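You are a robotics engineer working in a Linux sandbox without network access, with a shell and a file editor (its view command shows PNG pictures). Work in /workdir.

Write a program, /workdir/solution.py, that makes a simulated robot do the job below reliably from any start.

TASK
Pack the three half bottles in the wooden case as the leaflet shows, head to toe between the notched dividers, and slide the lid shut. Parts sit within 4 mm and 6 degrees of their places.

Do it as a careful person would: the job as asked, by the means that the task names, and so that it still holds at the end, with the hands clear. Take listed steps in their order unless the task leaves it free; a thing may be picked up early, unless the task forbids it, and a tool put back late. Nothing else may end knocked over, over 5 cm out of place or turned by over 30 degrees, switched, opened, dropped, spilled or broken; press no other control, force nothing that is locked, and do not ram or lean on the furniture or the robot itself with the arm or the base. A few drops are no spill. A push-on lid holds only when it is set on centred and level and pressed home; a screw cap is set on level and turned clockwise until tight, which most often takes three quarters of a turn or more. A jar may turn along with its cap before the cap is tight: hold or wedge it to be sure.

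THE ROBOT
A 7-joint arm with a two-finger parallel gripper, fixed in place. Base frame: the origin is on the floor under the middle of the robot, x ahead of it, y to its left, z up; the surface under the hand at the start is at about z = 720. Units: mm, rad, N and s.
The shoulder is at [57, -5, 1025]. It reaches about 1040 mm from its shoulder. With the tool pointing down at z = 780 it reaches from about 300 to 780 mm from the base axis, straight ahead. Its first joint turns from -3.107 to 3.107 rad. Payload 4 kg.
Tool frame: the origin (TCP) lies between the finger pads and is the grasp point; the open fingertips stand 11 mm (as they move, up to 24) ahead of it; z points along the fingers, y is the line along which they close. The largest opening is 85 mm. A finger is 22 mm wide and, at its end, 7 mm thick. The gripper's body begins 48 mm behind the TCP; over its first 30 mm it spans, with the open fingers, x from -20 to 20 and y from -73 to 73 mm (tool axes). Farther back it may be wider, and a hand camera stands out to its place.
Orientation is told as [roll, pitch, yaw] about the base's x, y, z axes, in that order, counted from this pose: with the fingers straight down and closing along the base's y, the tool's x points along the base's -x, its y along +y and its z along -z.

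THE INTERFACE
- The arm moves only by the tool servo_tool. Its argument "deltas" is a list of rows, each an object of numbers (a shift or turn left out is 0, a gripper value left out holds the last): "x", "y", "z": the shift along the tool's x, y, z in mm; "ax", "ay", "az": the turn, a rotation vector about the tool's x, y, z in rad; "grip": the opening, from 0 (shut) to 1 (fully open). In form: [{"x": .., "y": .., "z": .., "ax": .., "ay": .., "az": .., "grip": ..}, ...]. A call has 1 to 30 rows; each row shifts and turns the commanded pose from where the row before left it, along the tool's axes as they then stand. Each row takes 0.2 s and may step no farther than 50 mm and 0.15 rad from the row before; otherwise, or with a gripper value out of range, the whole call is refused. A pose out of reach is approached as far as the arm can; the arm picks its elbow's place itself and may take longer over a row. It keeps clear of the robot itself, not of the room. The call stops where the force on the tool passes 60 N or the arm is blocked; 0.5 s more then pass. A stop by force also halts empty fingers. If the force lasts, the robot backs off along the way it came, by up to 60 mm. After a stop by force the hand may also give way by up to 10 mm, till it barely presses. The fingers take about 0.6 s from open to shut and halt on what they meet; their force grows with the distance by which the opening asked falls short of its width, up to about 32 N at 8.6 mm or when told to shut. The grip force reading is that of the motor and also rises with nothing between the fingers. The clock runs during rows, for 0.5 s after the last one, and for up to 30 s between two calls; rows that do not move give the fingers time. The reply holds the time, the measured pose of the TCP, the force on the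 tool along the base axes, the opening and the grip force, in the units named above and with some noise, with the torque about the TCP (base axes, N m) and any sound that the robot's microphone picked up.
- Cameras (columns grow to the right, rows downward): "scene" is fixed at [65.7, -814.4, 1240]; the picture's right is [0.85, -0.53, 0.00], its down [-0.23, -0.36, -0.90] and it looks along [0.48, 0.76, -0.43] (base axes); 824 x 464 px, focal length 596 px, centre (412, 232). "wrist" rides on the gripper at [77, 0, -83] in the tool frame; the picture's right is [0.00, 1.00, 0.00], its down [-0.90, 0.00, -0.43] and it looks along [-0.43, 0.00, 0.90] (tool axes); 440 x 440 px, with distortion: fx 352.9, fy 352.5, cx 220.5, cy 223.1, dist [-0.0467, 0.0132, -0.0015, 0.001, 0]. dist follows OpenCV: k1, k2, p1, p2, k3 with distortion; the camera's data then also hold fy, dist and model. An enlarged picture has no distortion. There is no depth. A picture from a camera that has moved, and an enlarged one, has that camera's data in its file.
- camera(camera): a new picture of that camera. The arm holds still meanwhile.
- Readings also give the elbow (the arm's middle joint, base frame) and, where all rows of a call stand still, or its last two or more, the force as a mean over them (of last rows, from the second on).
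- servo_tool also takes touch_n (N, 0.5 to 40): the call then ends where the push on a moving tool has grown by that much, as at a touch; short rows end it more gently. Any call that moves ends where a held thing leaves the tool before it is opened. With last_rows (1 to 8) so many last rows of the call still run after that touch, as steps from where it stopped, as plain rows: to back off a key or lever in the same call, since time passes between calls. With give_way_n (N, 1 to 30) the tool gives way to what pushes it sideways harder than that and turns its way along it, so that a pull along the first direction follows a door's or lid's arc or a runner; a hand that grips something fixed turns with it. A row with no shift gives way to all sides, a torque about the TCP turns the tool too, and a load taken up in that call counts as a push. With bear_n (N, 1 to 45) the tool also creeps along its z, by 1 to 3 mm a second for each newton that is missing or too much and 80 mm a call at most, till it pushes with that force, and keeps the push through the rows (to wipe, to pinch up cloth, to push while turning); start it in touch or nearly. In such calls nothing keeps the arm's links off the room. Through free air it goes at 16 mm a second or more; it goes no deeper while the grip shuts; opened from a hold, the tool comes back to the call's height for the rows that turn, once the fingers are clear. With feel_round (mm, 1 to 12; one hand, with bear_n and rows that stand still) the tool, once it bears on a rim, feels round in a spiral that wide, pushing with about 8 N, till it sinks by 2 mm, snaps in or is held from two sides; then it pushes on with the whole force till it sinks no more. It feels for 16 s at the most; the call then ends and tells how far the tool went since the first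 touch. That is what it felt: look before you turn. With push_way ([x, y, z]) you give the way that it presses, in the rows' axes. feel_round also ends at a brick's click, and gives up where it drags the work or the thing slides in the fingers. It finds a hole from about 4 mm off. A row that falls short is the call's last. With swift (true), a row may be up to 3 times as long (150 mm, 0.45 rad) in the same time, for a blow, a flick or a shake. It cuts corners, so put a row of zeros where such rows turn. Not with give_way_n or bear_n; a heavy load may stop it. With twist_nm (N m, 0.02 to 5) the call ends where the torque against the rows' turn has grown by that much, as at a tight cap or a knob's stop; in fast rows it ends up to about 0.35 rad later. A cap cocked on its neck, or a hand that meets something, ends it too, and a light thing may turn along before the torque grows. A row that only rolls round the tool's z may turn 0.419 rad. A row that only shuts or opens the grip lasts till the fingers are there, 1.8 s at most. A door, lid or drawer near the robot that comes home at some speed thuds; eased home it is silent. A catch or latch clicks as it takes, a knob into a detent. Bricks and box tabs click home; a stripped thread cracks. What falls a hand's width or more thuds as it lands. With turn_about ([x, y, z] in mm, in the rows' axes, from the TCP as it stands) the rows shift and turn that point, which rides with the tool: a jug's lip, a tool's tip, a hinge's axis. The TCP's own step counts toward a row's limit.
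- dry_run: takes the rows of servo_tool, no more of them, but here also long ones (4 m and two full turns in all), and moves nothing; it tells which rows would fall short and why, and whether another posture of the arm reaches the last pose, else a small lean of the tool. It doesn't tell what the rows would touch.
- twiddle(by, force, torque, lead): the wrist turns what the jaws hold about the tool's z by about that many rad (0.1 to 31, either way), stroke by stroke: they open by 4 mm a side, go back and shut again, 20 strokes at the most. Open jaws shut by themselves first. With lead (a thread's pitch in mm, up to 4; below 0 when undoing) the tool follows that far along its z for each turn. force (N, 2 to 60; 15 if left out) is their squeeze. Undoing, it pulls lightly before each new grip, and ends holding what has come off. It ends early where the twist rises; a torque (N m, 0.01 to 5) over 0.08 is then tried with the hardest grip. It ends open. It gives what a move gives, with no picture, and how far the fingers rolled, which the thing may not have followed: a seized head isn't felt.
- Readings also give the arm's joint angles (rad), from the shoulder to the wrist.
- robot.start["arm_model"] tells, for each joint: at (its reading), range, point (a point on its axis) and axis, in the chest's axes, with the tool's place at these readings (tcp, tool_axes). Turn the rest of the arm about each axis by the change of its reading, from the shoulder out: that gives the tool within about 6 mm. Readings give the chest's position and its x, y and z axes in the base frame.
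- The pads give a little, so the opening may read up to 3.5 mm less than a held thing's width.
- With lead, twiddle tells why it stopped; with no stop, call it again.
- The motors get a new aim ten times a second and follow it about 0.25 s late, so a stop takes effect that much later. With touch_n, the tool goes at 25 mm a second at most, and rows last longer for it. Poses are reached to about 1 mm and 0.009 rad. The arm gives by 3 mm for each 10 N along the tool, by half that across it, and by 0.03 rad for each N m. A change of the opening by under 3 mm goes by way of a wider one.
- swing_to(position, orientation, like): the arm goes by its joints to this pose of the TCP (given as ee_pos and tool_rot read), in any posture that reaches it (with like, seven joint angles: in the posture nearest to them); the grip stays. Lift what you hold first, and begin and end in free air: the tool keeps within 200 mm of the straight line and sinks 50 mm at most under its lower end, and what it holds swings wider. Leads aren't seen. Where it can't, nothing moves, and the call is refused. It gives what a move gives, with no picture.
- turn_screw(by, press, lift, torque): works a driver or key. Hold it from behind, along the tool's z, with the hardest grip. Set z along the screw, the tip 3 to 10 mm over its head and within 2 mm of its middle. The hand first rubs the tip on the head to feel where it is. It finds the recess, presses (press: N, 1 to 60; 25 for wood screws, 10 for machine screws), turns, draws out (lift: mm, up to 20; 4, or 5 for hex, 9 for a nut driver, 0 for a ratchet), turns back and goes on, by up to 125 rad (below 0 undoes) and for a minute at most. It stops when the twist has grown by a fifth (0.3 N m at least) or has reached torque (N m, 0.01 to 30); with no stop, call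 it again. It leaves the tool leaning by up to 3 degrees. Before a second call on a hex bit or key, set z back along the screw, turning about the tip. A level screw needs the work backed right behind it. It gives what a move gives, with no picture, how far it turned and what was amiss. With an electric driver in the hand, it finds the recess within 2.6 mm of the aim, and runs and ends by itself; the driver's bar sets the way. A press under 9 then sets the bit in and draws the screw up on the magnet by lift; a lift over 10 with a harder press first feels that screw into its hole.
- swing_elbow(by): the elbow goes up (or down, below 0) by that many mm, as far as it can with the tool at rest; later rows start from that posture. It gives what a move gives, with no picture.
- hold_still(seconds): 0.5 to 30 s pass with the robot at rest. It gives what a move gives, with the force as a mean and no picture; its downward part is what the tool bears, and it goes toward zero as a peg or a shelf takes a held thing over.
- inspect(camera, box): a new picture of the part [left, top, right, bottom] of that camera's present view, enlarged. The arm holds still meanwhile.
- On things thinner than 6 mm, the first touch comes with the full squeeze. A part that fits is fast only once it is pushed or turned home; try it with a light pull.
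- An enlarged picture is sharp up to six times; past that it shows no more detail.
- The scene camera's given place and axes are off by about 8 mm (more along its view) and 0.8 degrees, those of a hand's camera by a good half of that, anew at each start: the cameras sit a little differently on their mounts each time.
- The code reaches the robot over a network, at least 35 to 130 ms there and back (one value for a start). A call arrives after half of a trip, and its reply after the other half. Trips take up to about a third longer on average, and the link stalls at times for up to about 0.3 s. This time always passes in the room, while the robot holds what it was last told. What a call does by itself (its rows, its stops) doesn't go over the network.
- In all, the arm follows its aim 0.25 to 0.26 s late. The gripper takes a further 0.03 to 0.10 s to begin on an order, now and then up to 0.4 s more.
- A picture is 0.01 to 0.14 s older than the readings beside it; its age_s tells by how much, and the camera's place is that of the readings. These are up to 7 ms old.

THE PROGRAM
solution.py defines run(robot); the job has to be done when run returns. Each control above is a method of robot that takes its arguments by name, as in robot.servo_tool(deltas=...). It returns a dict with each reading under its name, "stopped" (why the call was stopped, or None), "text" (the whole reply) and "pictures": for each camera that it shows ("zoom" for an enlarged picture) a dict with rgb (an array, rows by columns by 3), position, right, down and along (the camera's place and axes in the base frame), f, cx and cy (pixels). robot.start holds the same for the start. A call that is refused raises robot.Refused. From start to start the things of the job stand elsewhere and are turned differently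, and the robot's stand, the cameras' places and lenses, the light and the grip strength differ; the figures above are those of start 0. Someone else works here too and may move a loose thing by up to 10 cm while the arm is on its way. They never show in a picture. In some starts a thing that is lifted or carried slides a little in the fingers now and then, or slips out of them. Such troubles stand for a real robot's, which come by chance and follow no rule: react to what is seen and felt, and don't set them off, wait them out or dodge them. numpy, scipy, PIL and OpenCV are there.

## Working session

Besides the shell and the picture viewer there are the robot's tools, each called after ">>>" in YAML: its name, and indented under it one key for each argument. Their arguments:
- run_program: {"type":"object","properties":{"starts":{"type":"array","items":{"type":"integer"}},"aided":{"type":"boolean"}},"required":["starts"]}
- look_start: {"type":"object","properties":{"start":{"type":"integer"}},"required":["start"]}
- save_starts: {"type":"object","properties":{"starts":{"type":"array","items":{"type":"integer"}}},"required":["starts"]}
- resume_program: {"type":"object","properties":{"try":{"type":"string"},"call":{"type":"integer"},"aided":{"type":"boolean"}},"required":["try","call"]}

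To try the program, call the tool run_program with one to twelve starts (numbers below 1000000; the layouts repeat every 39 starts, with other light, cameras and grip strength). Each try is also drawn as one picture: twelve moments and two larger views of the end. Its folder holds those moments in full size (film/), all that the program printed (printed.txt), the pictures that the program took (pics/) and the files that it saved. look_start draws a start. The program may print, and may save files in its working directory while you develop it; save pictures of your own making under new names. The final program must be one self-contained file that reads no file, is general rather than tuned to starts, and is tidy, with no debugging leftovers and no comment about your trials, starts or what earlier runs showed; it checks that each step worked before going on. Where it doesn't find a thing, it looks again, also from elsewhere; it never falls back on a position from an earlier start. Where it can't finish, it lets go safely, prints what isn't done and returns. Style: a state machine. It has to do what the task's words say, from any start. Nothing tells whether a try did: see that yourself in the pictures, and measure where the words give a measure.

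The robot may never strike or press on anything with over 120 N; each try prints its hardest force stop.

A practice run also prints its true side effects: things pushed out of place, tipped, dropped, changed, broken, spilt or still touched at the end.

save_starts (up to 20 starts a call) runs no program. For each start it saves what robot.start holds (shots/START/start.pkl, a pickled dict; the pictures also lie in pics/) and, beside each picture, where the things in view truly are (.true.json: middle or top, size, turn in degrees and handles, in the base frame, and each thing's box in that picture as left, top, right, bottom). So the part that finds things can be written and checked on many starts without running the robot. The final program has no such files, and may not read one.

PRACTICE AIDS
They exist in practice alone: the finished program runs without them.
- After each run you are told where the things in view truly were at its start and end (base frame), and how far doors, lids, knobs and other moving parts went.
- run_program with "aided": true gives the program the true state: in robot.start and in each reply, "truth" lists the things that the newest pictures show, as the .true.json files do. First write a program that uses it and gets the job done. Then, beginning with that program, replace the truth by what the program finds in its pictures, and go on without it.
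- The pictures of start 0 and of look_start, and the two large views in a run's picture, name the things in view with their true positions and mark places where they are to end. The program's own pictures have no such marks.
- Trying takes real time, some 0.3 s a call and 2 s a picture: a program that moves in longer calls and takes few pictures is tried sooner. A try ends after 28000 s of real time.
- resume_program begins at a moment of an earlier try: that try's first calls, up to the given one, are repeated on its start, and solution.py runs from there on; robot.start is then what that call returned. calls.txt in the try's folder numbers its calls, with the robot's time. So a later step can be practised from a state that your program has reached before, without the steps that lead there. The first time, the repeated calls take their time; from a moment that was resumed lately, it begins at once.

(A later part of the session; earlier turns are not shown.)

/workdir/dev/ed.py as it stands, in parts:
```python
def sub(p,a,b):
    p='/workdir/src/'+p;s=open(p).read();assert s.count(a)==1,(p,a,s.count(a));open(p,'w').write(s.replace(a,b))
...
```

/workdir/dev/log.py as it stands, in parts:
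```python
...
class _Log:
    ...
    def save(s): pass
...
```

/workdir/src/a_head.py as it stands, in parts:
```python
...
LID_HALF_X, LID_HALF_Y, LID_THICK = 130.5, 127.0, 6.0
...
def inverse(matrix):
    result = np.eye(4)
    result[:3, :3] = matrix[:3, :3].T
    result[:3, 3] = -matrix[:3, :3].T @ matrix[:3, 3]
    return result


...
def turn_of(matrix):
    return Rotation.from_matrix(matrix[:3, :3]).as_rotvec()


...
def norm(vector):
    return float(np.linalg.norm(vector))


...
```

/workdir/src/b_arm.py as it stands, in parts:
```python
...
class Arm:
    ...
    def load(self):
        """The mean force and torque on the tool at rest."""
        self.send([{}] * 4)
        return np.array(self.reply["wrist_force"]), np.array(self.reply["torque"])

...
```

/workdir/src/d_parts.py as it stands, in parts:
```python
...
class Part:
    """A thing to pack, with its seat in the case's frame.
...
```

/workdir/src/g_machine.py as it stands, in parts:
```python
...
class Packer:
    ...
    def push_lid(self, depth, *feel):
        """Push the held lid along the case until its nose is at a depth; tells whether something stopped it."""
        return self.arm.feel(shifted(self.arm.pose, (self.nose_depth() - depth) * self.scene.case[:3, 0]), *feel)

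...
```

```bash
cd /workdir; ls; grep -n "def enter_lid" -A60 src/g_machine.py; grep -n "^class Lid" -A45 src/d_parts.py; grep -n "core" src/*.py
```

```text
__pycache__
dev
pics
runs
shots
solution.py
src
src_017
src_022
src_023
src_025
src_027
src_029
src_030
start0
429:    def enter_lid(self):
430-        """Level the lid before the mouth, feel for the grooves with its nose, and make sure that they bear it."""
431-        arm, lid, case = self.arm, self.part, self.scene.case
432-
433-        def at(depth, height, aside=0.0):
434-            return self.tool_for(case @ shifted(lid.in_grooves(depth, height), aside * Y))
435-
436-        arm.move(at(-9, CASE_RIM - GROOVE_LOW + lid.droop), step=25, turn=0.1)
437-        self.sight_lid()
438-        arm.move(at(-9, 40), step=15, exact=False)
439-        if arm.feel(at(-9, 4), 3, 4.0):
440-            raise Setback("it met something in front of the case")
441-        hanging = arm.load()[1]
442-        for height, aside in itertools.product((3.3, 5.0), (0, -1.3, 1.3, -2.5, 2.5)):
443-            self.sight_lid()
444-            arm.settle(at(-4, height, aside), carried(self.hold, -LID_HALF_X * X))
445-            stopped = self.push_lid(16, 2.5, 1.0)
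446-            _p('    tried', aside, height, 'face 0 depth %.1f' % self.nose_depth(), stopped)  #DBG
447-            if stopped and self.nose_depth() > 3:
448-                stopped = self.push_lid(16, 4.5, 1.0, 2.0)
449-            if not stopped:
450-                break
451-            self.push_lid(-4, 20)
452-        else:
453-            raise Setback("it does not enter the grooves")
454-        entered = arm.pose
455-        arm.feel(shifted(entered, -8 * Z), 4)
456-        relief = (arm.reply["torque"] - hanging) @ case[:3, 1]
457-        _p('    relief %.2f' % relief)  #DBG
458-        arm.feel(shifted(entered, -1.5 * Z), 4)
459-        if relief < 0.1:
460-            self.push_lid(-9, 20)
461-            raise Setback("the grooves do not bear it")
462-        return State.SLIDE_LID
463-
464-    def slide_lid(self):
465-        """Push the lid home, giving way to the grooves; where it catches, push harder for a short way."""
466-        home, catches = self.part.HOME_DEPTH, 0
467-        while self.nose_depth() < home - 1.5 and catches < 4:
468-            depth = self.nose_depth()
469-            if depth < home - 14:
470-                stopped = self.push_lid(min(2 * depth + 30, home - 10), 5, 4.0, 1.5)
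471-            else:
472-                stopped = self.push_lid(home + 3, 5, 1.0, 1.5)
473-            _p('    slid from %.1f to %.1f' % (depth, self.nose_depth()), stopped)  #DBG
474-            if (stopped or self.nose_depth() < depth + 1) and self.nose_depth() < home - 1.5:
475-                catches += 1
476-                self.push_lid(min(self.nose_depth() + 8, home + 1), 5 + 2 * catches, 1.0, 1.0)
477-        _p('    at', _d(self.scene.seat(self.part), self.arm.pose @ self.hold))  #DBG
478-        self.let_go()
479-        return State.CHECK
480-
481-    def set_aside(self):
482-        self.set_down(self.way.goal)
483-        return State.CHOOSE if self.hindered else State.FIND
484-
485-    def check(self):
486-        """Look whether the part is in its seat, and whether the bottles that were packed still are."""
487-        scene, part = self.scene, self.part
488-        shots = self.look_at_case()
489-        for other in scene.bottles if isinstance(part, Bottle) else ():
194:class Lid(Part):
195-    rest_height = TABLE_Z + 26.0
196-    weight = 2.0
197-    droop = 75.0
198-    view = (370.0, 0.4)
199-    HOME_DEPTH = 2 * CASE_HALF_X - WALL
200-    PLAY = np.array([0.15, 3, 4, 0.05, 0.05, 0.004])  # how far it tends to shift along and turn about its axes in the fingers
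201-
202-    def __init__(self):
203-        stand = Solid([((-73, -90, -26), (77, 90, -20)), ((-73, -90, -26), (-59, 90, 0)), ((62, -90, -26), (77, 90, 0))])
204-        super().__init__("lid", LidShape(), self.in_grooves(self.HOME_DEPTH), stand)
205-        self.label = None
206-
207-    @staticmethod
208-    def top_grid(xs, ys):
209-        return np.dstack(np.broadcast_arrays(xs, ys[:, None], LID_THICK))
210-
211-    def print_at(self, vision, shot, place, before=0, behind=0):
212-        """The print on a lid at a pose, as from straight above, with some room before and behind it."""
213-        grid = self.top_grid(np.arange(-75 - before, 76 + behind), np.arange(-60, 61))
214-        return sample(shot.detail(1.5), vision.pixels(shot, carried(place, grid)))[..., 0]
215-
216-    def read_depth(self, vision, shots, case):
217-        """How deep it is in the grooves, by where its print is; None if that is not there, or lies as high as the rim."""
218-        before, behind = 10, 100
219-        within, on_top = (np.mean([cv2.matchTemplate(self.print_at(vision, shot, shifted(case @ self.seat, rise * Z), before, behind),
220-                                                     self.label, cv2.TM_CCOEFF_NORMED)[0] for shot in shots], axis=0)
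221-                          for rise in (0, CASE_RIM - GROOVE_LOW))
222-        _p('    lid print %.2f on top %.2f gap %d' % (within.max(), on_top.max(), within.argmax() - before))  #DBG
223-        return self.HOME_DEPTH + before - within.argmax() if within.max() > max(0.6, 1.5 * on_top.max()) else None
224-
225-    def read_hold(self, vision, then, hold, now):
226-        """Its pose in the tool's frame, by how its print has moved since a picture in which that was known; or None."""
227-        points = self.top_grid(np.arange(-40, 98, 0.5), np.arange(-98, 98, 0.5)).reshape(-1, 3)
228-        cells, kept = np.unique(vision.pixels(then, carried(then.tool @ hold, points)) // 2, axis=0, return_index=True)
229-        points = points[kept[then.clear_of_hand(2 * cells)]]
230-        grip = pose((LID_HALF_X - BATTEN_WIDTH / 2, 0, (LID_THICK + BATTEN_TOP) / 2))
231-
232-        def held(step):
233-            return hold @ grip @ pose(*(step * self.PLAY).reshape(2, 3)) @ inverse(grip)
234-
235-        def marks(shot, detail, step):
236-            return sample(detail, vision.pixels(shot, carried(shot.tool @ held(step), points)))[:, 0]
237-
238-        step = np.zeros(6)
239-        slides = np.array(list(itertools.product([0], np.arange(-2, 2.1, 1), np.arange(-2.5, 0.1, 0.5), np.arange(-2, 2.1, 0.5), [0], [0])))
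src/c_vision.py:447:            score = fft.ifftn(spectrum * np.conj(fft.fftn(template))).real / len(places)
src/c_vision.py:449:            best = np.ascontiguousarray(score[lowest:].max(0))
src/c_vision.py:452:                middle = points[lowest + score[lowest:, row, column].argmax(), row, column] - shape.plane * turn[:3, 2]
src/d_parts.py:22:    core, core_radius = np.outer(np.linspace(-100, 100, 21), X), 0.0  # nothing else can come nearer to these points
src/d_parts.py:64:        self.core = np.array([(x, 0, (-15 if lower else 15) * any(abs(x - middle) < BODY_NOTCH for middle in wide))
src/d_parts.py:65:                              for x in self.core[:, 0]])
src/d_parts.py:124:    core, core_radius = np.outer(np.linspace(-95, 15, 12), X), BOTTLE_RADIUS - 6
src/e_scene.py:131:        core, lid = carried(place, part.core), self.lid
src/e_scene.py:134:            return np.mean(sum(shape.distances(carried(inverse(where), core)) <= distance for shape, where in things) > 0)
src/e_scene.py:138:        return (core[:, 2].min() > TABLE_Z + part.core_radius - 2 and share_within(part.core_radius, solids) == 0
src/f_plan.py:188:            free = self.clearance(np.vstack([carried(stop, bottle.core) for stop in stops])) > BOTTLE_RADIUS - 3
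src/f_plan.py:207:            return np.minimum(lid.shape.distances(carried(inverse(place) @ divider.pose, divider.core)), 55).mean()
```

```bash
cd /workdir; cat dev/ed.py; sed -n 385,428p src/g_machine.py; sed -n 120,145p src/e_scene.py; grep -n "^def " src/a_head.py; grep -n "def settle" -A22 src/b_arm.py
```

```text
def sub(p,a,b):
    p='/workdir/src/'+p;s=open(p).read();assert s.count(a)==1,(p,a,s.count(a));open(p,'w').write(s.replace(a,b))
def cut(p,a,b,new):
    p='/workdir/src/'+p;s=open(p).read();assert s.count(a)==1,(p,a,s.count(a));i=s.index(a);j=s.index(b,i) if b else len(s);open(p,'w').write(s[:i]+new+s[j:])
        self.sight_divider((0, 1))
        tool = self.tool_for(scene.case @ rest)
        # A rub at the end far from the fingers would pivot the divider and jam it, so it keeps to the near end.
        near = (tool @ self.hold)[:3, 0] * np.sign(self.hold[0, 0])
        entry = shifted(tool, (drop + 3) * Z + 0.3 * near + part.nudge)
        arm.settle(entry, carried(self.hold, -DIVIDER_HALF_HEIGHT * Z))
        start = arm.pose
        touched = arm.feel(shifted(start, -11 * Z), 4, 1.0, 1.5)
        stuck = abs(arm.load()[1] @ arm.pose[:3, 1]) > 0.14 or touched and arm.pose[2, 3] > entry[2, 3] - 6
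        pushed, rubs = (arm.pose - start)[:3, 3] @ near, 0
        for depth in (16, 34, drop + 3):
            aim = shifted(entry, max(0.4, pushed) * near - depth * Z)
            while not stuck and arm.feel(aim, 4, 2.0, 1.5) and apart(arm.pose, tool)[0] > 12:
                rubs += 1
                stuck = rubs > 2
        _p('    entry off %.1f pushed %.1f rubs %d' % ((start - entry)[:3, 3] @ near, pushed, rubs))  #DBG
        if stuck:
            part.nudge = 0.5 * part.nudge + np.clip(pushed, -0.6, 0.6) * near
            raise Setback("it does not go down the slots")
        arm.shot()  #DBG
        self.let_go()
        part.pose = scene.seat(part)
        return State.CHECK

    def nudge(self):
        """Roll or drag the part where it lies, with its weight just taken off."""
        start = self.arm.pose @ self.hold
        goal = start @ inverse(self.origin) @ self.way.goal
        shares = np.linspace(0, 1, 1 + math.ceil(max(np.divide(apart(start, goal), (5, 0.05)))))
        self.arm.move(*(shifted(self.tool_for(between(start, goal, share)), 3 * Z) for share in shares), step=5)
        self.arm.move(self.tool_for(goal), step=5)
        self.let_go()
        return State.CHECK if self.scene.is_seated(self.part) else State.FIND

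    def seat_bottle(self):
        """Make sure that the case is still there, and lay the bottle in its notches."""
        shot = self.arm.shot()
        self.part.pose = shot.tool @ self.hold
        fit = self.scene.fit([shot], None, self.scene.case, (0, 1), (2, 1))
        if fit.seen > 30 and fit.share < 0.3:
            raise Setback("the case is not where it was")
        self.set_down(self.way.goal)
        return State.CHECK

        """The best fit that is reached in small hops, since close parallel edges can hold a fit beside the truth."""
        hops = [pose(s * shift, s * turn) for shift, turn in ((4 * Y, 0 * X), (4 * Z, 0 * X), (0 * X, 0.25 * X)) for s in (-1, 1)]
        for _ in range(4):
            best = max((self.fit(shots, part, fit.pose @ hop, FREE, (3, 2, 1)) for hop in hops), key=lambda fit: fit.merit)
            if best.merit < fit.merit + 0.2:
                break
            fit = best
        return fit

    def is_possible(self, part, place):
        """Whether a part can be at a pose: not inside the table, the case, the lid, a stand or another of its kind."""
        core, lid = carried(place, part.core), self.lid

        def share_within(distance, things):
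            return np.mean(sum(shape.distances(carried(inverse(where), core)) <= distance for shape, where in things) > 0)

        solids = [(self.case_shape, self.case)] + [(lid.shape, lid.pose)] * (isinstance(part, Divider) and lid.pose is not None)
        twins = [(shape, where) for shape, where in self.others(part) if type(shape) is type(part.shape)]
        return (core[:, 2].min() > TABLE_Z + part.core_radius - 2 and share_within(part.core_radius, solids) == 0
                and share_within(0, self.stands()) < 0.4 and share_within(2.5, twins) < 0.4)

    def identify(self, shots, part, places, freedom=LEVEL):
        """The best fit of a part that starts from any of the places; or None."""
        fits = [self.fit(shots, part, place, freedom, (8, 5, 3, 2, 1)) for place in places]
        if freedom != LEVEL:
            fits += [self.fit(shots, part, place, freedom, (3, 2, 1)) for place in places]
40:def pose(position=(0.0, 0.0, 0.0), turn=(0.0, 0.0, 0.0)):
48:def turned(axis, angle):
52:def inverse(matrix):
59:def carried(matrix, points):
64:def shifted(matrix, offset):
69:def turn_of(matrix):
73:def yaw_of(matrix):
77:def wrapped(angle):
81:def norm(vector):
85:def apart(first, second):
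91:def between(first, second, share):
214:    def settle(self, goal, point=(0.0, 0.0, 0.0), slack=0.6):
215-        """Bring a point that rides with the tool to where the goal has it, as near as the arm's steps allow."""
216-        for attempt in range(6):
217-            start = self.pose
218-            turn = whole_steps(turn_of(goal @ inverse(start)) / self.TURN_STEP, slack + 0.15 * attempt)
219-            aim = pose(turn=self.TURN_STEP * turn) @ start
220-            aim[:3, 3] = start[:3, 3]
221-            shift = whole_steps(carried(goal, point) - carried(aim, point), slack + 0.12 * attempt)
222-            _p('      settle', attempt, (carried(goal, point) - carried(start, point)).round(1), (1000 * turn_of(goal @ inverse(start))).round(0))  #DBG
223-            if not (turn.any() or shift.any()):
224-                return
225-            if self.send(self.rows(start, self.path(start, shifted(aim, shift), 10, 0.05)), touch_n=10, give_way_n=25):
226-                raise Setback("the hand met something")
227-
228-    def load(self):
229-        """The mean force and torque on the tool at rest."""
230-        self.send([{}] * 4)
231-        return np.array(self.reply["wrist_force"]), np.array(self.reply["torque"])
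232-
233-    def grip(self, opening):
234-        self.held_width = 0.0
235-        self.send([{"grip": float(np.clip(opening / 85.0, 0, 1))}, {}])
236-
```

```bash
cd /workdir; cat > /tmp/e.py <<'EOF'
exec(open('/workdir/dev/ed.py').read())
sub('g_machine.py','''            stopped = self.push_lid(16, 2.5, 1.0)
''','''            square = arm.pose
            stopped = self.push_lid(16, 2.5, 1.0)
''')
sub('g_machine.py','''                stopped = self.push_lid(16, 4.5, 1.0, 2.0)
''','''                # A corner that has caught turns the hand rather than stopping it.
                stopped = self.push_lid(16, 4.5, 1.0, 2.0) or abs(turn_of(arm.pose @ inverse(square))[2]) > 0.015
''')
sub('d_parts.py','''    droop = 75.0
    view = (370.0, 0.4)
''','''    droop = 75.0
    core = Part.core + LID_THICK * Z
    view = (370.0, 0.4)
''')
EOF
python /tmp/e.py; sed -n 14,30p src/d_parts.py; grep -n "LID_THICK\b.*=\|GROOVE_LOW.*=\|CASE_RIM.*=\|LID_HALF_X.*=\|CASE_HALF_X.*=" src/a_head.py; grep -n "^class CaseShape" -A32 src/*.py; cat dev/fin.sh dev/mk.sh
```

```text
    """A thing to pack, with its seat in the case's frame.

    Its pose is where it was last seen and its home where it first lay, on its stand; both may be None.
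    """

    view = (300.0, 0.4)
    least_share = 0.7
    droop = 30.0  # how far it may hang down after a slide in the fingers
    core, core_radius = np.outer(np.linspace(-100, 100, 21), X), 0.0  # nothing else can come nearer to these points

    def __init__(self, name, shape, seat, stand=None):
        self.name, self.shape, self.seat, self.stand = name, shape, seat, stand
        self.fallen_shapes = [shape]
        self.pose = self.home = None
        self.packed = False
        self.moves = self.setbacks = 0
        self.misses = []  # the tool's poses at which it could not be gripped
19:CASE_HALF_X, CASE_HALF_Y, WALL = 137.0, 135.0, 12.0
20:CASE_FLOOR, CASE_RIM = 6.0, 97.4
21:GROOVE_LOW, GROOVE_HIGH = 83.4, 90.6
32:LID_HALF_X, LID_HALF_Y, LID_THICK = 130.5, 127.0, 6.0
src/c_vision.py:139:class CaseShape(Shape):
src/c_vision.py-140-    plane = CASE_RIM
src/c_vision.py-141-
src/c_vision.py-142-    def __init__(self):
src/c_vision.py-143-        a, b, top, low = CASE_HALF_X, CASE_HALF_Y, CASE_RIM, GROOVE_LOW
src/c_vision.py-144-        inner_a, inner_b = a - WALL, b - WALL
src/c_vision.py-145-        edges = [edge((-a, -b, top), (-a, b, top), X),
src/c_vision.py-146-                 edge((-inner_a, 3 - inner_b, top), (-inner_a, inner_b - 3, top), -X),
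src/c_vision.py-147-                 edge((a, 3 - inner_b, low), (a, inner_b - 3, low), -X),
src/c_vision.py-148-                 edge((inner_a, 3 - inner_b, low), (inner_a, inner_b - 3, low), X)]
src/c_vision.py-149-        boxes = [shrunk((-a, -b, 0), (-inner_a, b, top)), shrunk((inner_a, -b, 0), (a, b, low))]
src/c_vision.py-150-        solids = [*boxes, ((-a, -b, 0), (a, b, CASE_FLOOR)), ((-a, -b, 0), (a, -inner_b, top)),
src/c_vision.py-151-                  ((-a, inner_b, 0), (a, b, top))]
src/c_vision.py-152-        for s in (-1, 1):
src/c_vision.py-153-            edges.append(edge((2 - a, s * b, top), (a - 2, s * b, top), -s * Y))
src/c_vision.py-154-            edges.append(edge((a, s * (SLOT_BACK + 1), top), (a, s * (b - 1), top), -X, 2.0))
src/c_vision.py-155-            for start, end in ((3 - inner_a, -SLOT_X - 8), (8 - SLOT_X, SLOT_X - 8), (SLOT_X + 8, inner_a)):
src/c_vision.py-156-                edges.append(edge((start, s * inner_b, top), (end, s * inner_b, top), s * Y))
src/c_vision.py-157-            for slot in (-SLOT_X, SLOT_X):
src/c_vision.py-158-                edges.append(edge((slot - 3, s * SLOT_BACK, top), (slot + 3, s * SLOT_BACK, top), s * Y, 2.0))
src/c_vision.py-159-            boxes.append(shrunk((-a, min(s * b, s * SLOT_BACK), 0), (a, max(s * b, s * SLOT_BACK), top)))
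src/c_vision.py-160-        super().__init__(edges, boxes, solids)
src/c_vision.py-161-
src/c_vision.py-162-
src/c_vision.py-163-def arc(centre, radius, first, second, angles, inward):
src/c_vision.py-164-    """Points on a circle in the plane of two directions, as rows like those of an edge."""
src/c_vision.py-165-    cos, sin = np.cos(angles)[:, None], np.sin(angles)[:, None]
src/c_vision.py-166-    return np.c_[centre + radius * (cos * first + sin * second), cos * second - sin * first,
src/c_vision.py-167-                 np.tile(inward, (len(angles), 1))]
src/c_vision.py-168-
src/c_vision.py-169-
src/c_vision.py-170-class DividerShape(Shape):
src/c_vision.py-171-    """A standing divider: dark ones have two wide notches, pale ones have one."""
#!/bin/bash
# fin.sh : the clean build
cd /workdir
cat src/*.py | grep -v '#DBG$' > solution.py; python3 -m py_compile solution.py && python3 -m pyflakes solution.py 2>/dev/null; wc -l solution.py
#!/bin/bash
# mk.sh [try call] [extra.py]
cd /workdir
R=None; if [ -n "$2" ]; then R="('$1', $2)"; X=$3; else X=$1; fi
(cat src/*.py dev/log.py; echo "_RESUME = $R"; [ -n "$X" ] && cat $X) > solution.py; python3 -m py_compile solution.py
```

```bash
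cd /workdir; dev/fin.sh; grep -n "_p(\|_d(\|DBG\|truth\|open(" solution.py; rm -rf src_035; cp -r src src_035; cp solution.py /tmp/sol_035.py; md5sum solution.py
```

```text
2044 solution.py
1190:        """The best fit that is reached in small hops, since close parallel edges can hold a fit beside the truth."""
3854fe6c881bce0842822c15d7bb4b87  solution.py
```

>>> run_program:
  starts: [324,325,326,327,328,329,330,331,332,333,338,341]

```text
start 324: the program ran to its end; ended at 781 s after 365 calls; force stops 0; side effects: none; picture: runs/035_start324/film.png
truly, at the start (base frame, mm): wooden case middle [517.0, 62.0, 769.0], turned -90.0 degrees; wide notched divider middle [360.0, 350.0, 745.0], turned -90.0 degrees; wide notched divider middle [400.0, 350.0, 745.0], turned -90.0 degrees; narrow notched divider middle [360.0, -250.0, 745.0], turned -90.0 degrees; narrow notched divider middle [400.0, -250.0, 745.0], turned -90.0 degrees; red wine half bottle middle [634.0, 350.0, 763.0], turned 180.0 degrees; white wine half bottle middle [560.0, 350.0, 763.0], turned 0.0 degrees; rose wine half bottle middle [486.0, 350.0, 763.0], turned 180.0 degrees; sliding lid middle [567.0, -264.0, 757.0], turned -90.0 degrees
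truly, at the end (base frame, mm): wooden case middle [517.0, 63.0, 769.0], turned -90.0 degrees; sliding lid middle [518.0, 57.0, 814.0], turned -90.0 degrees; leaflet middle [825.0, 53.0, 853.0], turned -90.0 degrees
The case is packed and shut.

start 325: the program ran to its end; ended at 795 s after 358 calls; force stops 0; side effects: none; picture: runs/035_start325/film.png
truly, at the start (base frame, mm): wooden case middle [627.0, -4.0, 769.0], turned -87.0 degrees; wide notched divider middle [460.0, 300.0, 745.0], turned -90.0 degrees; wide notched divider middle [500.0, 300.0, 745.0], turned -90.0 degrees; narrow notched divider middle [460.0, -300.0, 745.0], turned -90.0 degrees; narrow notched divider middle [500.0, -300.0, 745.0], turned -90.0 degrees; red wine half bottle middle [734.0, 300.0, 763.0], turned 180.0 degrees; white wine half bottle middle [660.0, 300.0, 763.0], turned 0.0 degrees; rose wine half bottle middle [586.0, 300.0, 763.0], turned 180.0 degrees; sliding lid middle [667.0, -314.0, 757.0], turned -90.0 degrees
truly, at the end (base frame, mm): wooden case middle [627.0, -4.0, 769.0], turned -87.0 degrees; sliding lid middle [627.0, -9.0, 814.0], turned -87.0 degrees; leaflet middle [935.0, 68.0, 853.0], turned -88.0 degrees
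The case is packed and shut.

start 326: the program ran to its end; ended at 801 s after 356 calls; force stops 0; side effects: none; picture: runs/035_start326/film.png
truly, at the start (base frame, mm): wooden case middle [539.0, 52.0, 769.0], turned -86.0 degrees; wide notched divider middle [410.0, 350.0, 745.0], turned -90.0 degrees; wide notched divider middle [450.0, 350.0, 745.0], turned -90.0 degrees; narrow notched divider middle [410.0, -250.0, 745.0], turned -90.0 degrees; narrow notched divider middle [450.0, -250.0, 745.0], turned -90.0 degrees; red wine half bottle middle [684.0, 350.0, 763.0], turned 180.0 degrees; white wine half bottle middle [610.0, 350.0, 763.0], turned 0.0 degrees; rose wine half bottle middle [536.0, 350.0, 763.0], turned 180.0 degrees; sliding lid middle [617.0, -264.0, 757.0], turned -90.0 degrees
truly, at the end (base frame, mm): wooden case middle [539.0, 53.0, 769.0], turned -86.0 degrees; sliding lid middle [539.0, 47.0, 814.0], turned -86.0 degrees
The case is packed and shut.

start 327: the program ran to its end; ended at 895 s after 423 calls; force stops 0; side effects: none; picture: runs/035_start327/film.png
truly, at the start (base frame, mm): wooden case middle [597.0, 101.0, 769.0], turned -92.0 degrees; wide notched divider middle [460.0, 400.0, 745.0], turned -90.0 degrees; wide notched divider middle [500.0, 400.0, 745.0], turned -90.0 degrees; narrow notched divider middle [460.0, -200.0, 745.0], turned -90.0 degrees; narrow notched divider middle [500.0, -200.0, 745.0], turned -90.0 degrees; red wine half bottle middle [734.0, 400.0, 763.0], turned 180.0 degrees; white wine half bottle middle [660.0, 400.0, 763.0], turned 0.0 degrees; rose wine half bottle middle [586.0, 400.0, 763.0], turned 180.0 degrees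; sliding lid middle [667.0, -214.0, 757.0], turned -90.0 degrees
truly, at the end (base frame, mm): wooden case middle [597.0, 103.0, 769.0], turned -92.0 degrees; sliding lid middle [598.0, 97.0, 814.0], turned -92.0 degrees
The case is packed and shut.

start 328: the program ran to its end; ended at 1058 s after 470 calls; force stops 0; side effects: none; picture: runs/035_start328/film.png
truly, at the start (base frame, mm): wooden case middle [510.0, 48.0, 769.0], turned -89.0 degrees; wide notched divider middle [410.0, 350.0, 745.0], turned -90.0 degrees; wide notched divider middle [450.0, 350.0, 745.0], turned -90.0 degrees; narrow notched divider middle [410.0, -250.0, 745.0], turned -90.0 degrees; narrow notched divider middle [450.0, -250.0, 745.0], turned -90.0 degrees; red wine half bottle middle [684.0, 350.0, 763.0], turned 180.0 degrees; white wine half bottle middle [610.0, 350.0, 763.0], turned 0.0 degrees; rose wine half bottle middle [536.0, 350.0, 763.0], turned 180.0 degrees; sliding lid middle [617.0, -264.0, 757.0], turned -90.0 degrees
truly, at the end (base frame, mm): wooden case middle [510.0, 48.0, 769.0], turned -89.0 degrees; sliding lid middle [510.0, 42.0, 814.0], turned -89.0 degrees
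carry, rose bottle: it left the fingers
The case is packed and shut.

start 329: the program ran to its end; ended at 786 s after 367 calls; force stops 0; side effects: none; picture: runs/035_start329/film.png
truly, at the start (base frame, mm): wooden case middle [624.0, -60.0, 769.0], turned -94.0 degrees; wide notched divider middle [460.0, 250.0, 745.0], turned -90.0 degrees; wide notched divider middle [500.0, 250.0, 745.0], turned -90.0 degrees; narrow notched divider middle [460.0, -350.0, 745.0], turned -90.0 degrees; narrow notched divider middle [500.0, -350.0, 745.0], turned -90.0 degrees; red wine half bottle middle [734.0, 250.0, 763.0], turned 180.0 degrees; white wine half bottle middle [660.0, 250.0, 763.0], turned 0.0 degrees; rose wine half bottle middle [586.0, 250.0, 763.0], turned 180.0 degrees; sliding lid middle [667.0, -364.0, 757.0], turned -90.0 degrees
truly, at the end (base frame, mm): wooden case middle [624.0, -60.0, 769.0], turned -94.0 degrees; sliding lid middle [624.0, -65.0, 814.0], turned -94.0 degrees
The case is packed and shut.

start 330: the program ran to its end; ended at 847 s after 389 calls; force stops 0; side effects: none; picture: runs/035_start330/film.png
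truly, at the start (base frame, mm): wooden case middle [598.0, 3.0, 769.0], turned -86.0 degrees; wide notched divider middle [510.0, 300.0, 745.0], turned -90.0 degrees; wide notched divider middle [550.0, 300.0, 745.0], turned -90.0 degrees; narrow notched divider middle [510.0, -300.0, 745.0], turned -90.0 degrees; narrow notched divider middle [550.0, -300.0, 745.0], turned -90.0 degrees; red wine half bottle middle [784.0, 300.0, 763.0], turned 180.0 degrees; white wine half bottle middle [710.0, 300.0, 763.0], turned 0.0 degrees; rose wine half bottle middle [636.0, 300.0, 763.0], turned 180.0 degrees; sliding lid middle [717.0, -314.0, 757.0], turned -90.0 degrees
truly, at the end (base frame, mm): wooden case middle [598.0, 5.0, 769.0], turned -86.0 degrees; sliding lid middle [597.0, -1.0, 814.0], turned -86.0 degrees
The case is packed and shut.

start 331: the program ran to its end; ended at 947 s after 454 calls; force stops 0; side effects: none; picture: runs/035_start331/film.png
truly, at the start (base frame, mm): wooden case middle [643.0, 45.0, 769.0], turned -91.0 degrees; wide notched divider middle [510.0, 350.0, 745.0], turned -90.0 degrees; wide notched divider middle [550.0, 350.0, 745.0], turned -90.0 degrees; narrow notched divider middle [510.0, -250.0, 745.0], turned -90.0 degrees; narrow notched divider middle [550.0, -250.0, 745.0], turned -90.0 degrees; red wine half bottle middle [784.0, 350.0, 763.0], turned 180.0 degrees; white wine half bottle middle [710.0, 350.0, 763.0], turned 0.0 degrees; rose wine half bottle middle [636.0, 350.0, 763.0], turned 180.0 degrees; sliding lid middle [717.0, -264.0, 757.0], turned -90.0 degrees
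truly, at the end (base frame, mm): wooden case middle [643.0, 46.0, 769.0], turned -91.0 degrees; sliding lid middle [642.0, 40.0, 814.0], turned -91.0 degrees
slot_divider, lower pale divider: it does not go down the slots
The case is packed and shut.

start 332: the program ran to its end; ended at 1188 s after 528 calls; force stops 0; side effects: none; picture: runs/035_start332/film.png
truly, at the start (base frame, mm): wooden case middle [635.0, 147.0, 769.0], turned -83.0 degrees; wide notched divider middle [460.0, 450.0, 745.0], turned -90.0 degrees; wide notched divider middle [500.0, 450.0, 745.0], turned -90.0 degrees; narrow notched divider middle [460.0, -150.0, 745.0], turned -90.0 degrees; narrow notched divider middle [500.0, -150.0, 745.0], turned -90.0 degrees; red wine half bottle middle [734.0, 450.0, 763.0], turned 180.0 degrees; white wine half bottle middle [660.0, 450.0, 763.0], turned 0.0 degrees; rose wine half bottle middle [586.0, 450.0, 763.0], turned 180.0 degrees; sliding lid middle [667.0, -164.0, 757.0], turned -90.0 degrees
truly, at the end (base frame, mm): wooden case middle [636.0, 148.0, 769.0], turned -83.0 degrees; sliding lid middle [637.0, 142.0, 814.0], turned -84.0 degrees
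carry, white bottle: it left the fingers
plan, white bottle: there is no room to grip it
plan, white bottle: there is no room to grip it
plan, white bottle: there is no room to grip it
The case is packed and shut.

start 333: the program ran to its end; ended at 798 s after 375 calls; force stops 0; side effects: none; picture: runs/035_start333/film.png
truly, at the start (base frame, mm): wooden case middle [555.0, 96.0, 769.0], turned -94.0 degrees; wide notched divider middle [410.0, 400.0, 745.0], turned -90.0 degrees; wide notched divider middle [450.0, 400.0, 745.0], turned -90.0 degrees; narrow notched divider middle [410.0, -200.0, 745.0], turned -90.0 degrees; narrow notched divider middle [450.0, -200.0, 745.0], turned -90.0 degrees; red wine half bottle middle [684.0, 400.0, 763.0], turned 180.0 degrees; white wine half bottle middle [610.0, 400.0, 763.0], turned 0.0 degrees; rose wine half bottle middle [536.0, 400.0, 763.0], turned 180.0 degrees; sliding lid middle [617.0, -214.0, 757.0], turned -90.0 degrees; leaflet middle [862.0, 290.0, 853.0], turned -86.0 degrees
truly, at the end (base frame, mm): wooden case middle [555.0, 97.0, 769.0], turned -94.0 degrees; sliding lid middle [554.0, 92.0, 814.0], turned -94.0 degrees
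The case is packed and shut.

start 338: the program ran to its end; ended at 983 s after 435 calls; force stops 0; side effects: none; picture: runs/035_start338/film.png
truly, at the start (base frame, mm): wooden case middle [544.0, 108.0, 769.0], turned 87.0 degrees; wide notched divider middle [410.0, 400.0, 745.0], turned -90.0 degrees; wide notched divider middle [450.0, 400.0, 745.0], turned -90.0 degrees; narrow notched divider middle [410.0, -200.0, 745.0], turned -90.0 degrees; narrow notched divider middle [450.0, -200.0, 745.0], turned -90.0 degrees; red wine half bottle middle [684.0, 400.0, 763.0], turned 180.0 degrees; white wine half bottle middle [610.0, 400.0, 763.0], turned 0.0 degrees; rose wine half bottle middle [536.0, 400.0, 763.0], turned 180.0 degrees; sliding lid middle [617.0, -214.0, 757.0], turned -90.0 degrees
truly, at the end (base frame, mm): wooden case middle [544.0, 106.0, 769.0], turned 87.0 degrees; sliding lid middle [544.0, 112.0, 814.0], turned 87.0 degrees
carry, lower pale divider: it left the fingers
The case is packed and shut.

start 341: the program ran to its end; ended at 887 s after 399 calls; force stops 0; side effects: none; picture: runs/035_start341/film.png
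truly, at the start (base frame, mm): wooden case middle [555.0, 13.0, 769.0], turned -178.0 degrees; wide notched divider middle [410.0, 300.0, 745.0], turned -90.0 degrees; wide notched divider middle [450.0, 300.0, 745.0], turned -90.0 degrees; narrow notched divider middle [410.0, -300.0, 745.0], turned -90.0 degrees; narrow notched divider middle [450.0, -300.0, 745.0], turned -90.0 degrees; red wine half bottle middle [684.0, 300.0, 763.0], turned 180.0 degrees; white wine half bottle middle [610.0, 300.0, 763.0], turned 0.0 degrees; rose wine half bottle middle [536.0, 300.0, 763.0], turned 180.0 degrees; sliding lid middle [617.0, -314.0, 757.0], turned -90.0 degrees
truly, at the end (base frame, mm): wooden case middle [556.0, 13.0, 769.0], turned -178.0 degrees; sliding lid middle [550.0, 13.0, 814.0], turned -178.0 degrees; leaflet middle [860.0, 58.0, 853.0], turned -92.0 degrees
The case is packed and shut.
```

```bash
cd /workdir; ls runs/035_start324; ls runs/035_start324/pics | head -8; ls runs/035_start324/pics | wc -l; tail -70 runs/035_start324/calls.txt | cut -c1-150 | head -40; cat runs/035_start324/pics/$(ls runs/035_start324/pics | grep json | tail -1)
```

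```text
calls.txt
film
film.png
pics
printed.txt
solution.py
000_scene.json
000_scene.png
000_wrist.json
000_wrist.png
003_wrist.json
003_wrist.png
005_wrist.json
005_wrist.png
124
296 639.3 s camera
297 643.8 s servo_tool
298 646.5 s servo_tool
299 647.7 s servo_tool
300 649.6 s servo_tool
301 652.0 s servo_tool
302 656.4 s servo_tool
303 656.4 s camera
304 657.6 s servo_tool
305 663.4 s servo_tool
306 664.7 s servo_tool
307 664.8 s camera
308 665.6 s servo_tool
309 668.5 s servo_tool
310 669.9 s servo_tool
311 671.0 s servo_tool
312 673.4 s servo_tool
313 676.4 s servo_tool
314 677.5 s servo_tool
315 679.1 s servo_tool
316 681.0 s servo_tool
317 682.6 s servo_tool
318 685.3 s servo_tool
319 685.4 s camera
320 687.6 s servo_tool
321 687.6 s camera
322 689.2 s servo_tool
323 692.2 s servo_tool
324 696.7 s servo_tool
325 698.7 s servo_tool
326 701.4 s servo_tool
327 706.0 s servo_tool
328 708.2 s servo_tool
329 709.7 s servo_tool
330 713.7 s servo_tool
331 713.7 s camera
332 716.5 s servo_tool
333 717.8 s servo_tool
334 717.9 s camera
335 722.4 s servo_tool
{"position": [503.9, 7.9, 1134.5], "right": [-0.0029, -1.0, -0.0011], "down": [-0.9957, 0.0028, 0.0926], "along": [-0.0926, 0.0013, -0.9957], "f": 352.9, "cx": 220.5, "cy": 223.1, "fy": 352.5, "dist": [-0.0467, 0.0132, -0.0015, 0.001, 0], "model": "radial", "age_s": 0.084}
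```

```bash
cd /workdir; cat > dev/lastopen.py <<'EOF'
import sys,glob,json,numpy as np,re
from PIL import Image,ImageDraw
run=sys.argv[1]
tiles=[]
for d in sorted(glob.glob(f'runs/{run}_start*')):
    js=sorted(glob.glob(d+'/pics/*_wrist.json'))
    cams=[json.load(open(j)) for j in js]
    def hit(c,z=790):
        p,a=np.array(c['position']),np.array(c['along']);return (p+a*(z-p[2])/a[2])[:2]
    centre=hit(cams[-1])
    # go back to the last look at the lid on its stand, then to the last look at the case before it
    i=len(js)-1
    far=[k for k in range(len(js)) if np.linalg.norm(hit(cams[k])-centre)>200]
    k=far[-1]
    while np.linalg.norm(hit(cams[k])-centre)>90 or cams[k]['position'][2]<1050: k-=1
    im=Image.open(js[k][:-5]+'.png').convert('RGB')
    ImageDraw.Draw(im).text((4,4),d[9:]+' '+js[k][-14:-11],fill=(255,0,0))
    print(d,js[k][-14:-11])
    tiles.append(im)
W=Image.new('RGB',(440*4,440*((len(tiles)+3)//4)))
for n,t in enumerate(tiles): W.paste(t,(440*(n%4),440*(n//4)))
W.save('/tmp/a.png')
EOF
python dev/lastopen.py 035
```

```text
runs/035_start324 364
runs/035_start325 356
runs/035_start326 356
runs/035_start327 428
runs/035_start328 471
runs/035_start329 367
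runs/035_start330 395
runs/035_start331 455
runs/035_start332 531
runs/035_start333 376
runs/035_start338 436
runs/035_start341 392
```

View /tmp/a.png

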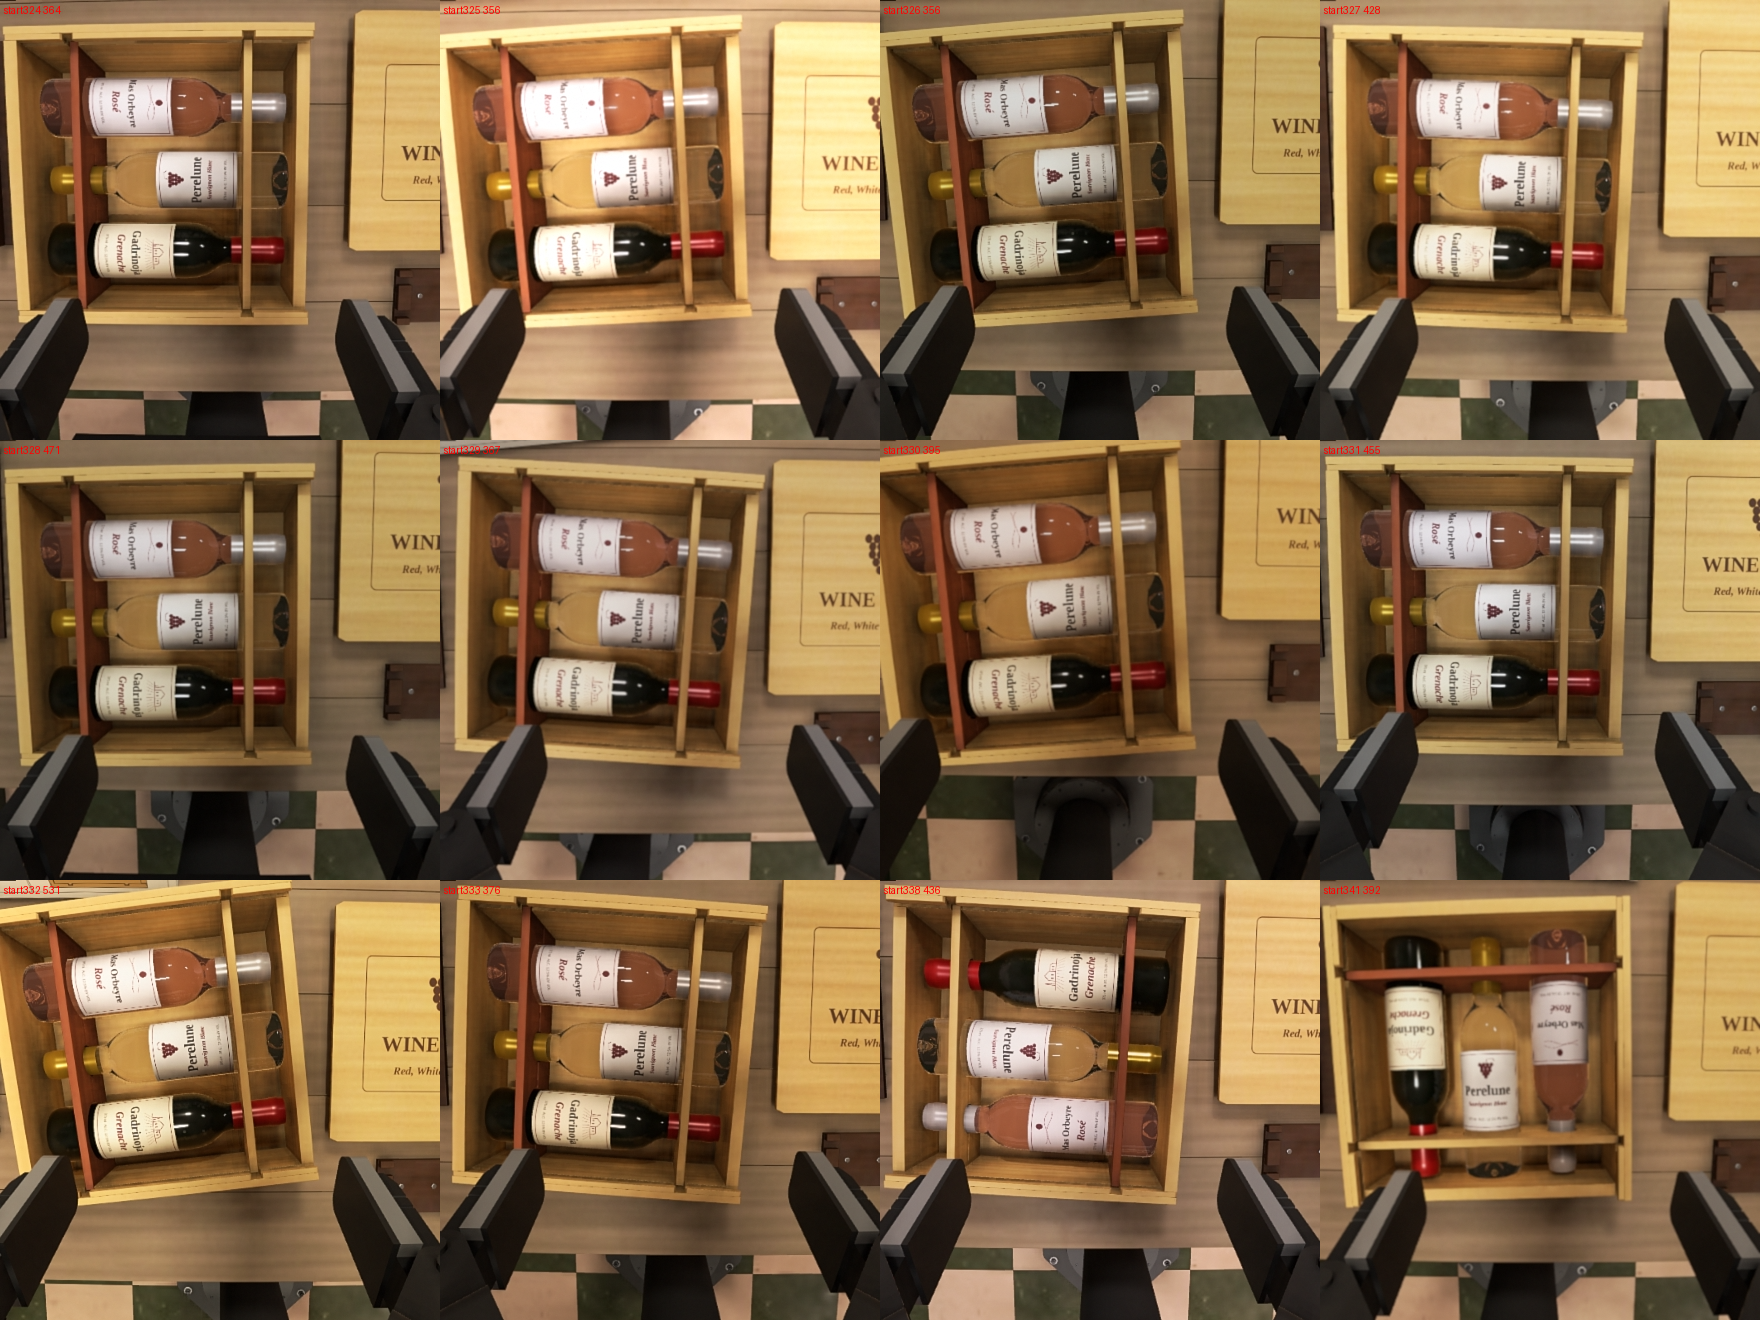

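```bash
cd /workdir; python - <<'EOF'
import glob
for s,n in ((328,471),(332,531),(338,436),(341,392)):
    d=f'runs/035_start{s}'
    nums=sorted({int(p.split('/')[-1].split('_')[0]) for p in glob.glob(d+'/pics/*.png')})[1:]
    calls=[l.split() for l in open(d+'/calls.txt')]
    cams=[c for c in calls if c[-1] in('camera','inspect')]
    print(s,len(nums),len(cams),cams[nums.index(n)])
EOF
```

```text
328 80 80 ['422', '959.5', 's', 'camera']
332 100 100 ['479', '1087.8', 's', 'camera']
338 74 74 ['391', '876.2', 's', 'camera']
341 64 64 ['347', '761.9', 's', 'camera']
```

```bash
cd /workdir; printf 'def run(robot):\n    robot.camera(camera="wrist")\n' > solution.py
```

```text
(no output)
```

>>> resume_program:
  try: "035_start328"
  call: 422

```text
start 328: the program ran to its end; ended at 960 s after 1 calls; force stops 0; side effects: none; picture: runs/036_start328/film.png
truly, at the start (base frame, mm): wooden case middle [510.0, 48.0, 769.0], turned -89.0 degrees; wide notched divider middle [410.0, 350.0, 745.0], turned -90.0 degrees; wide notched divider middle [450.0, 350.0, 745.0], turned -90.0 degrees; narrow notched divider middle [410.0, -250.0, 745.0], turned -90.0 degrees; narrow notched divider middle [450.0, -250.0, 745.0], turned -90.0 degrees; red wine half bottle middle [684.0, 350.0, 763.0], turned 180.0 degrees; white wine half bottle middle [610.0, 350.0, 763.0], turned 0.0 degrees; rose wine half bottle middle [536.0, 350.0, 763.0], turned 180.0 degrees; sliding lid middle [617.0, -264.0, 757.0], turned -90.0 degrees
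truly, at the end (base frame, mm): wooden case middle [510.0, 48.0, 769.0], turned -89.0 degrees; wide notched divider middle [509.0, 128.0, 745.0], turned -179.0 degrees; wide notched divider middle [509.0, 128.0, 783.0], turned -179.0 degrees; narrow notched divider middle [510.0, -32.0, 745.0], turned 1.0 degrees; narrow notched divider middle [511.0, -32.0, 783.0], turned 1.0 degrees; red wine half bottle middle [436.0, 48.0, 763.0], turned -180.0 degrees; white wine half bottle middle [510.0, 48.0, 763.0], turned 0.0 degrees; rose wine half bottle middle [584.0, 50.0, 763.0], turned -180.0 degrees; sliding lid middle [617.0, -264.0, 757.0], turned -90.0 degrees
```

>>> resume_program:
  try: "035_start332"
  call: 479

```text
start 332: the program ran to its end; ended at 1088 s after 1 calls; force stops 0; side effects: none; picture: runs/037_start332/film.png
truly, at the start (base frame, mm): wooden case middle [635.0, 147.0, 769.0], turned -83.0 degrees; wide notched divider middle [460.0, 450.0, 745.0], turned -90.0 degrees; wide notched divider middle [500.0, 450.0, 745.0], turned -90.0 degrees; narrow notched divider middle [460.0, -150.0, 745.0], turned -90.0 degrees; narrow notched divider middle [500.0, -150.0, 745.0], turned -90.0 degrees; red wine half bottle middle [734.0, 450.0, 763.0], turned 180.0 degrees; white wine half bottle middle [660.0, 450.0, 763.0], turned 0.0 degrees; rose wine half bottle middle [586.0, 450.0, 763.0], turned 180.0 degrees; sliding lid middle [667.0, -164.0, 757.0], turned -90.0 degrees
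truly, at the end (base frame, mm): wooden case middle [636.0, 148.0, 769.0], turned -83.0 degrees; wide notched divider middle [626.0, 227.0, 745.0], turned -173.0 degrees; wide notched divider middle [626.0, 227.0, 783.0], turned -173.0 degrees; narrow notched divider middle [644.0, 68.0, 745.0], turned -173.0 degrees; narrow notched divider middle [645.0, 69.0, 783.0], turned -173.0 degrees; red wine half bottle middle [561.0, 140.0, 763.0], turned -173.0 degrees; white wine half bottle middle [635.0, 146.0, 763.0], turned 7.0 degrees; rose wine half bottle middle [708.0, 158.0, 763.0], turned -173.0 degrees; sliding lid middle [667.0, -164.0, 757.0], turned -90.0 degrees
```

>>> resume_program:
  try: "035_start338"
  call: 391

```text
start 338: the program ran to its end; ended at 876 s after 1 calls; force stops 0; side effects: none; picture: runs/038_start338/film.png
truly, at the start (base frame, mm): wooden case middle [544.0, 108.0, 769.0], turned 87.0 degrees; wide notched divider middle [410.0, 400.0, 745.0], turned -90.0 degrees; wide notched divider middle [450.0, 400.0, 745.0], turned -90.0 degrees; narrow notched divider middle [410.0, -200.0, 745.0], turned -90.0 degrees; narrow notched divider middle [450.0, -200.0, 745.0], turned -90.0 degrees; red wine half bottle middle [684.0, 400.0, 763.0], turned 180.0 degrees; white wine half bottle middle [610.0, 400.0, 763.0], turned 0.0 degrees; rose wine half bottle middle [536.0, 400.0, 763.0], turned 180.0 degrees; sliding lid middle [617.0, -214.0, 757.0], turned -90.0 degrees
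truly, at the end (base frame, mm): wooden case middle [544.0, 106.0, 769.0], turned 87.0 degrees; wide notched divider middle [539.0, 26.0, 745.0], turned 177.0 degrees; wide notched divider middle [540.0, 26.0, 783.0], turned 177.0 degrees; narrow notched divider middle [549.0, 186.0, 745.0], turned -3.0 degrees; narrow notched divider middle [549.0, 186.0, 783.0], turned 177.0 degrees; red wine half bottle middle [618.0, 102.0, 763.0], turned -3.0 degrees; white wine half bottle middle [544.0, 106.0, 763.0], turned 177.0 degrees; rose wine half bottle middle [470.0, 110.0, 763.0], turned -3.0 degrees; sliding lid middle [617.0, -214.0, 757.0], turned -90.0 degrees
```

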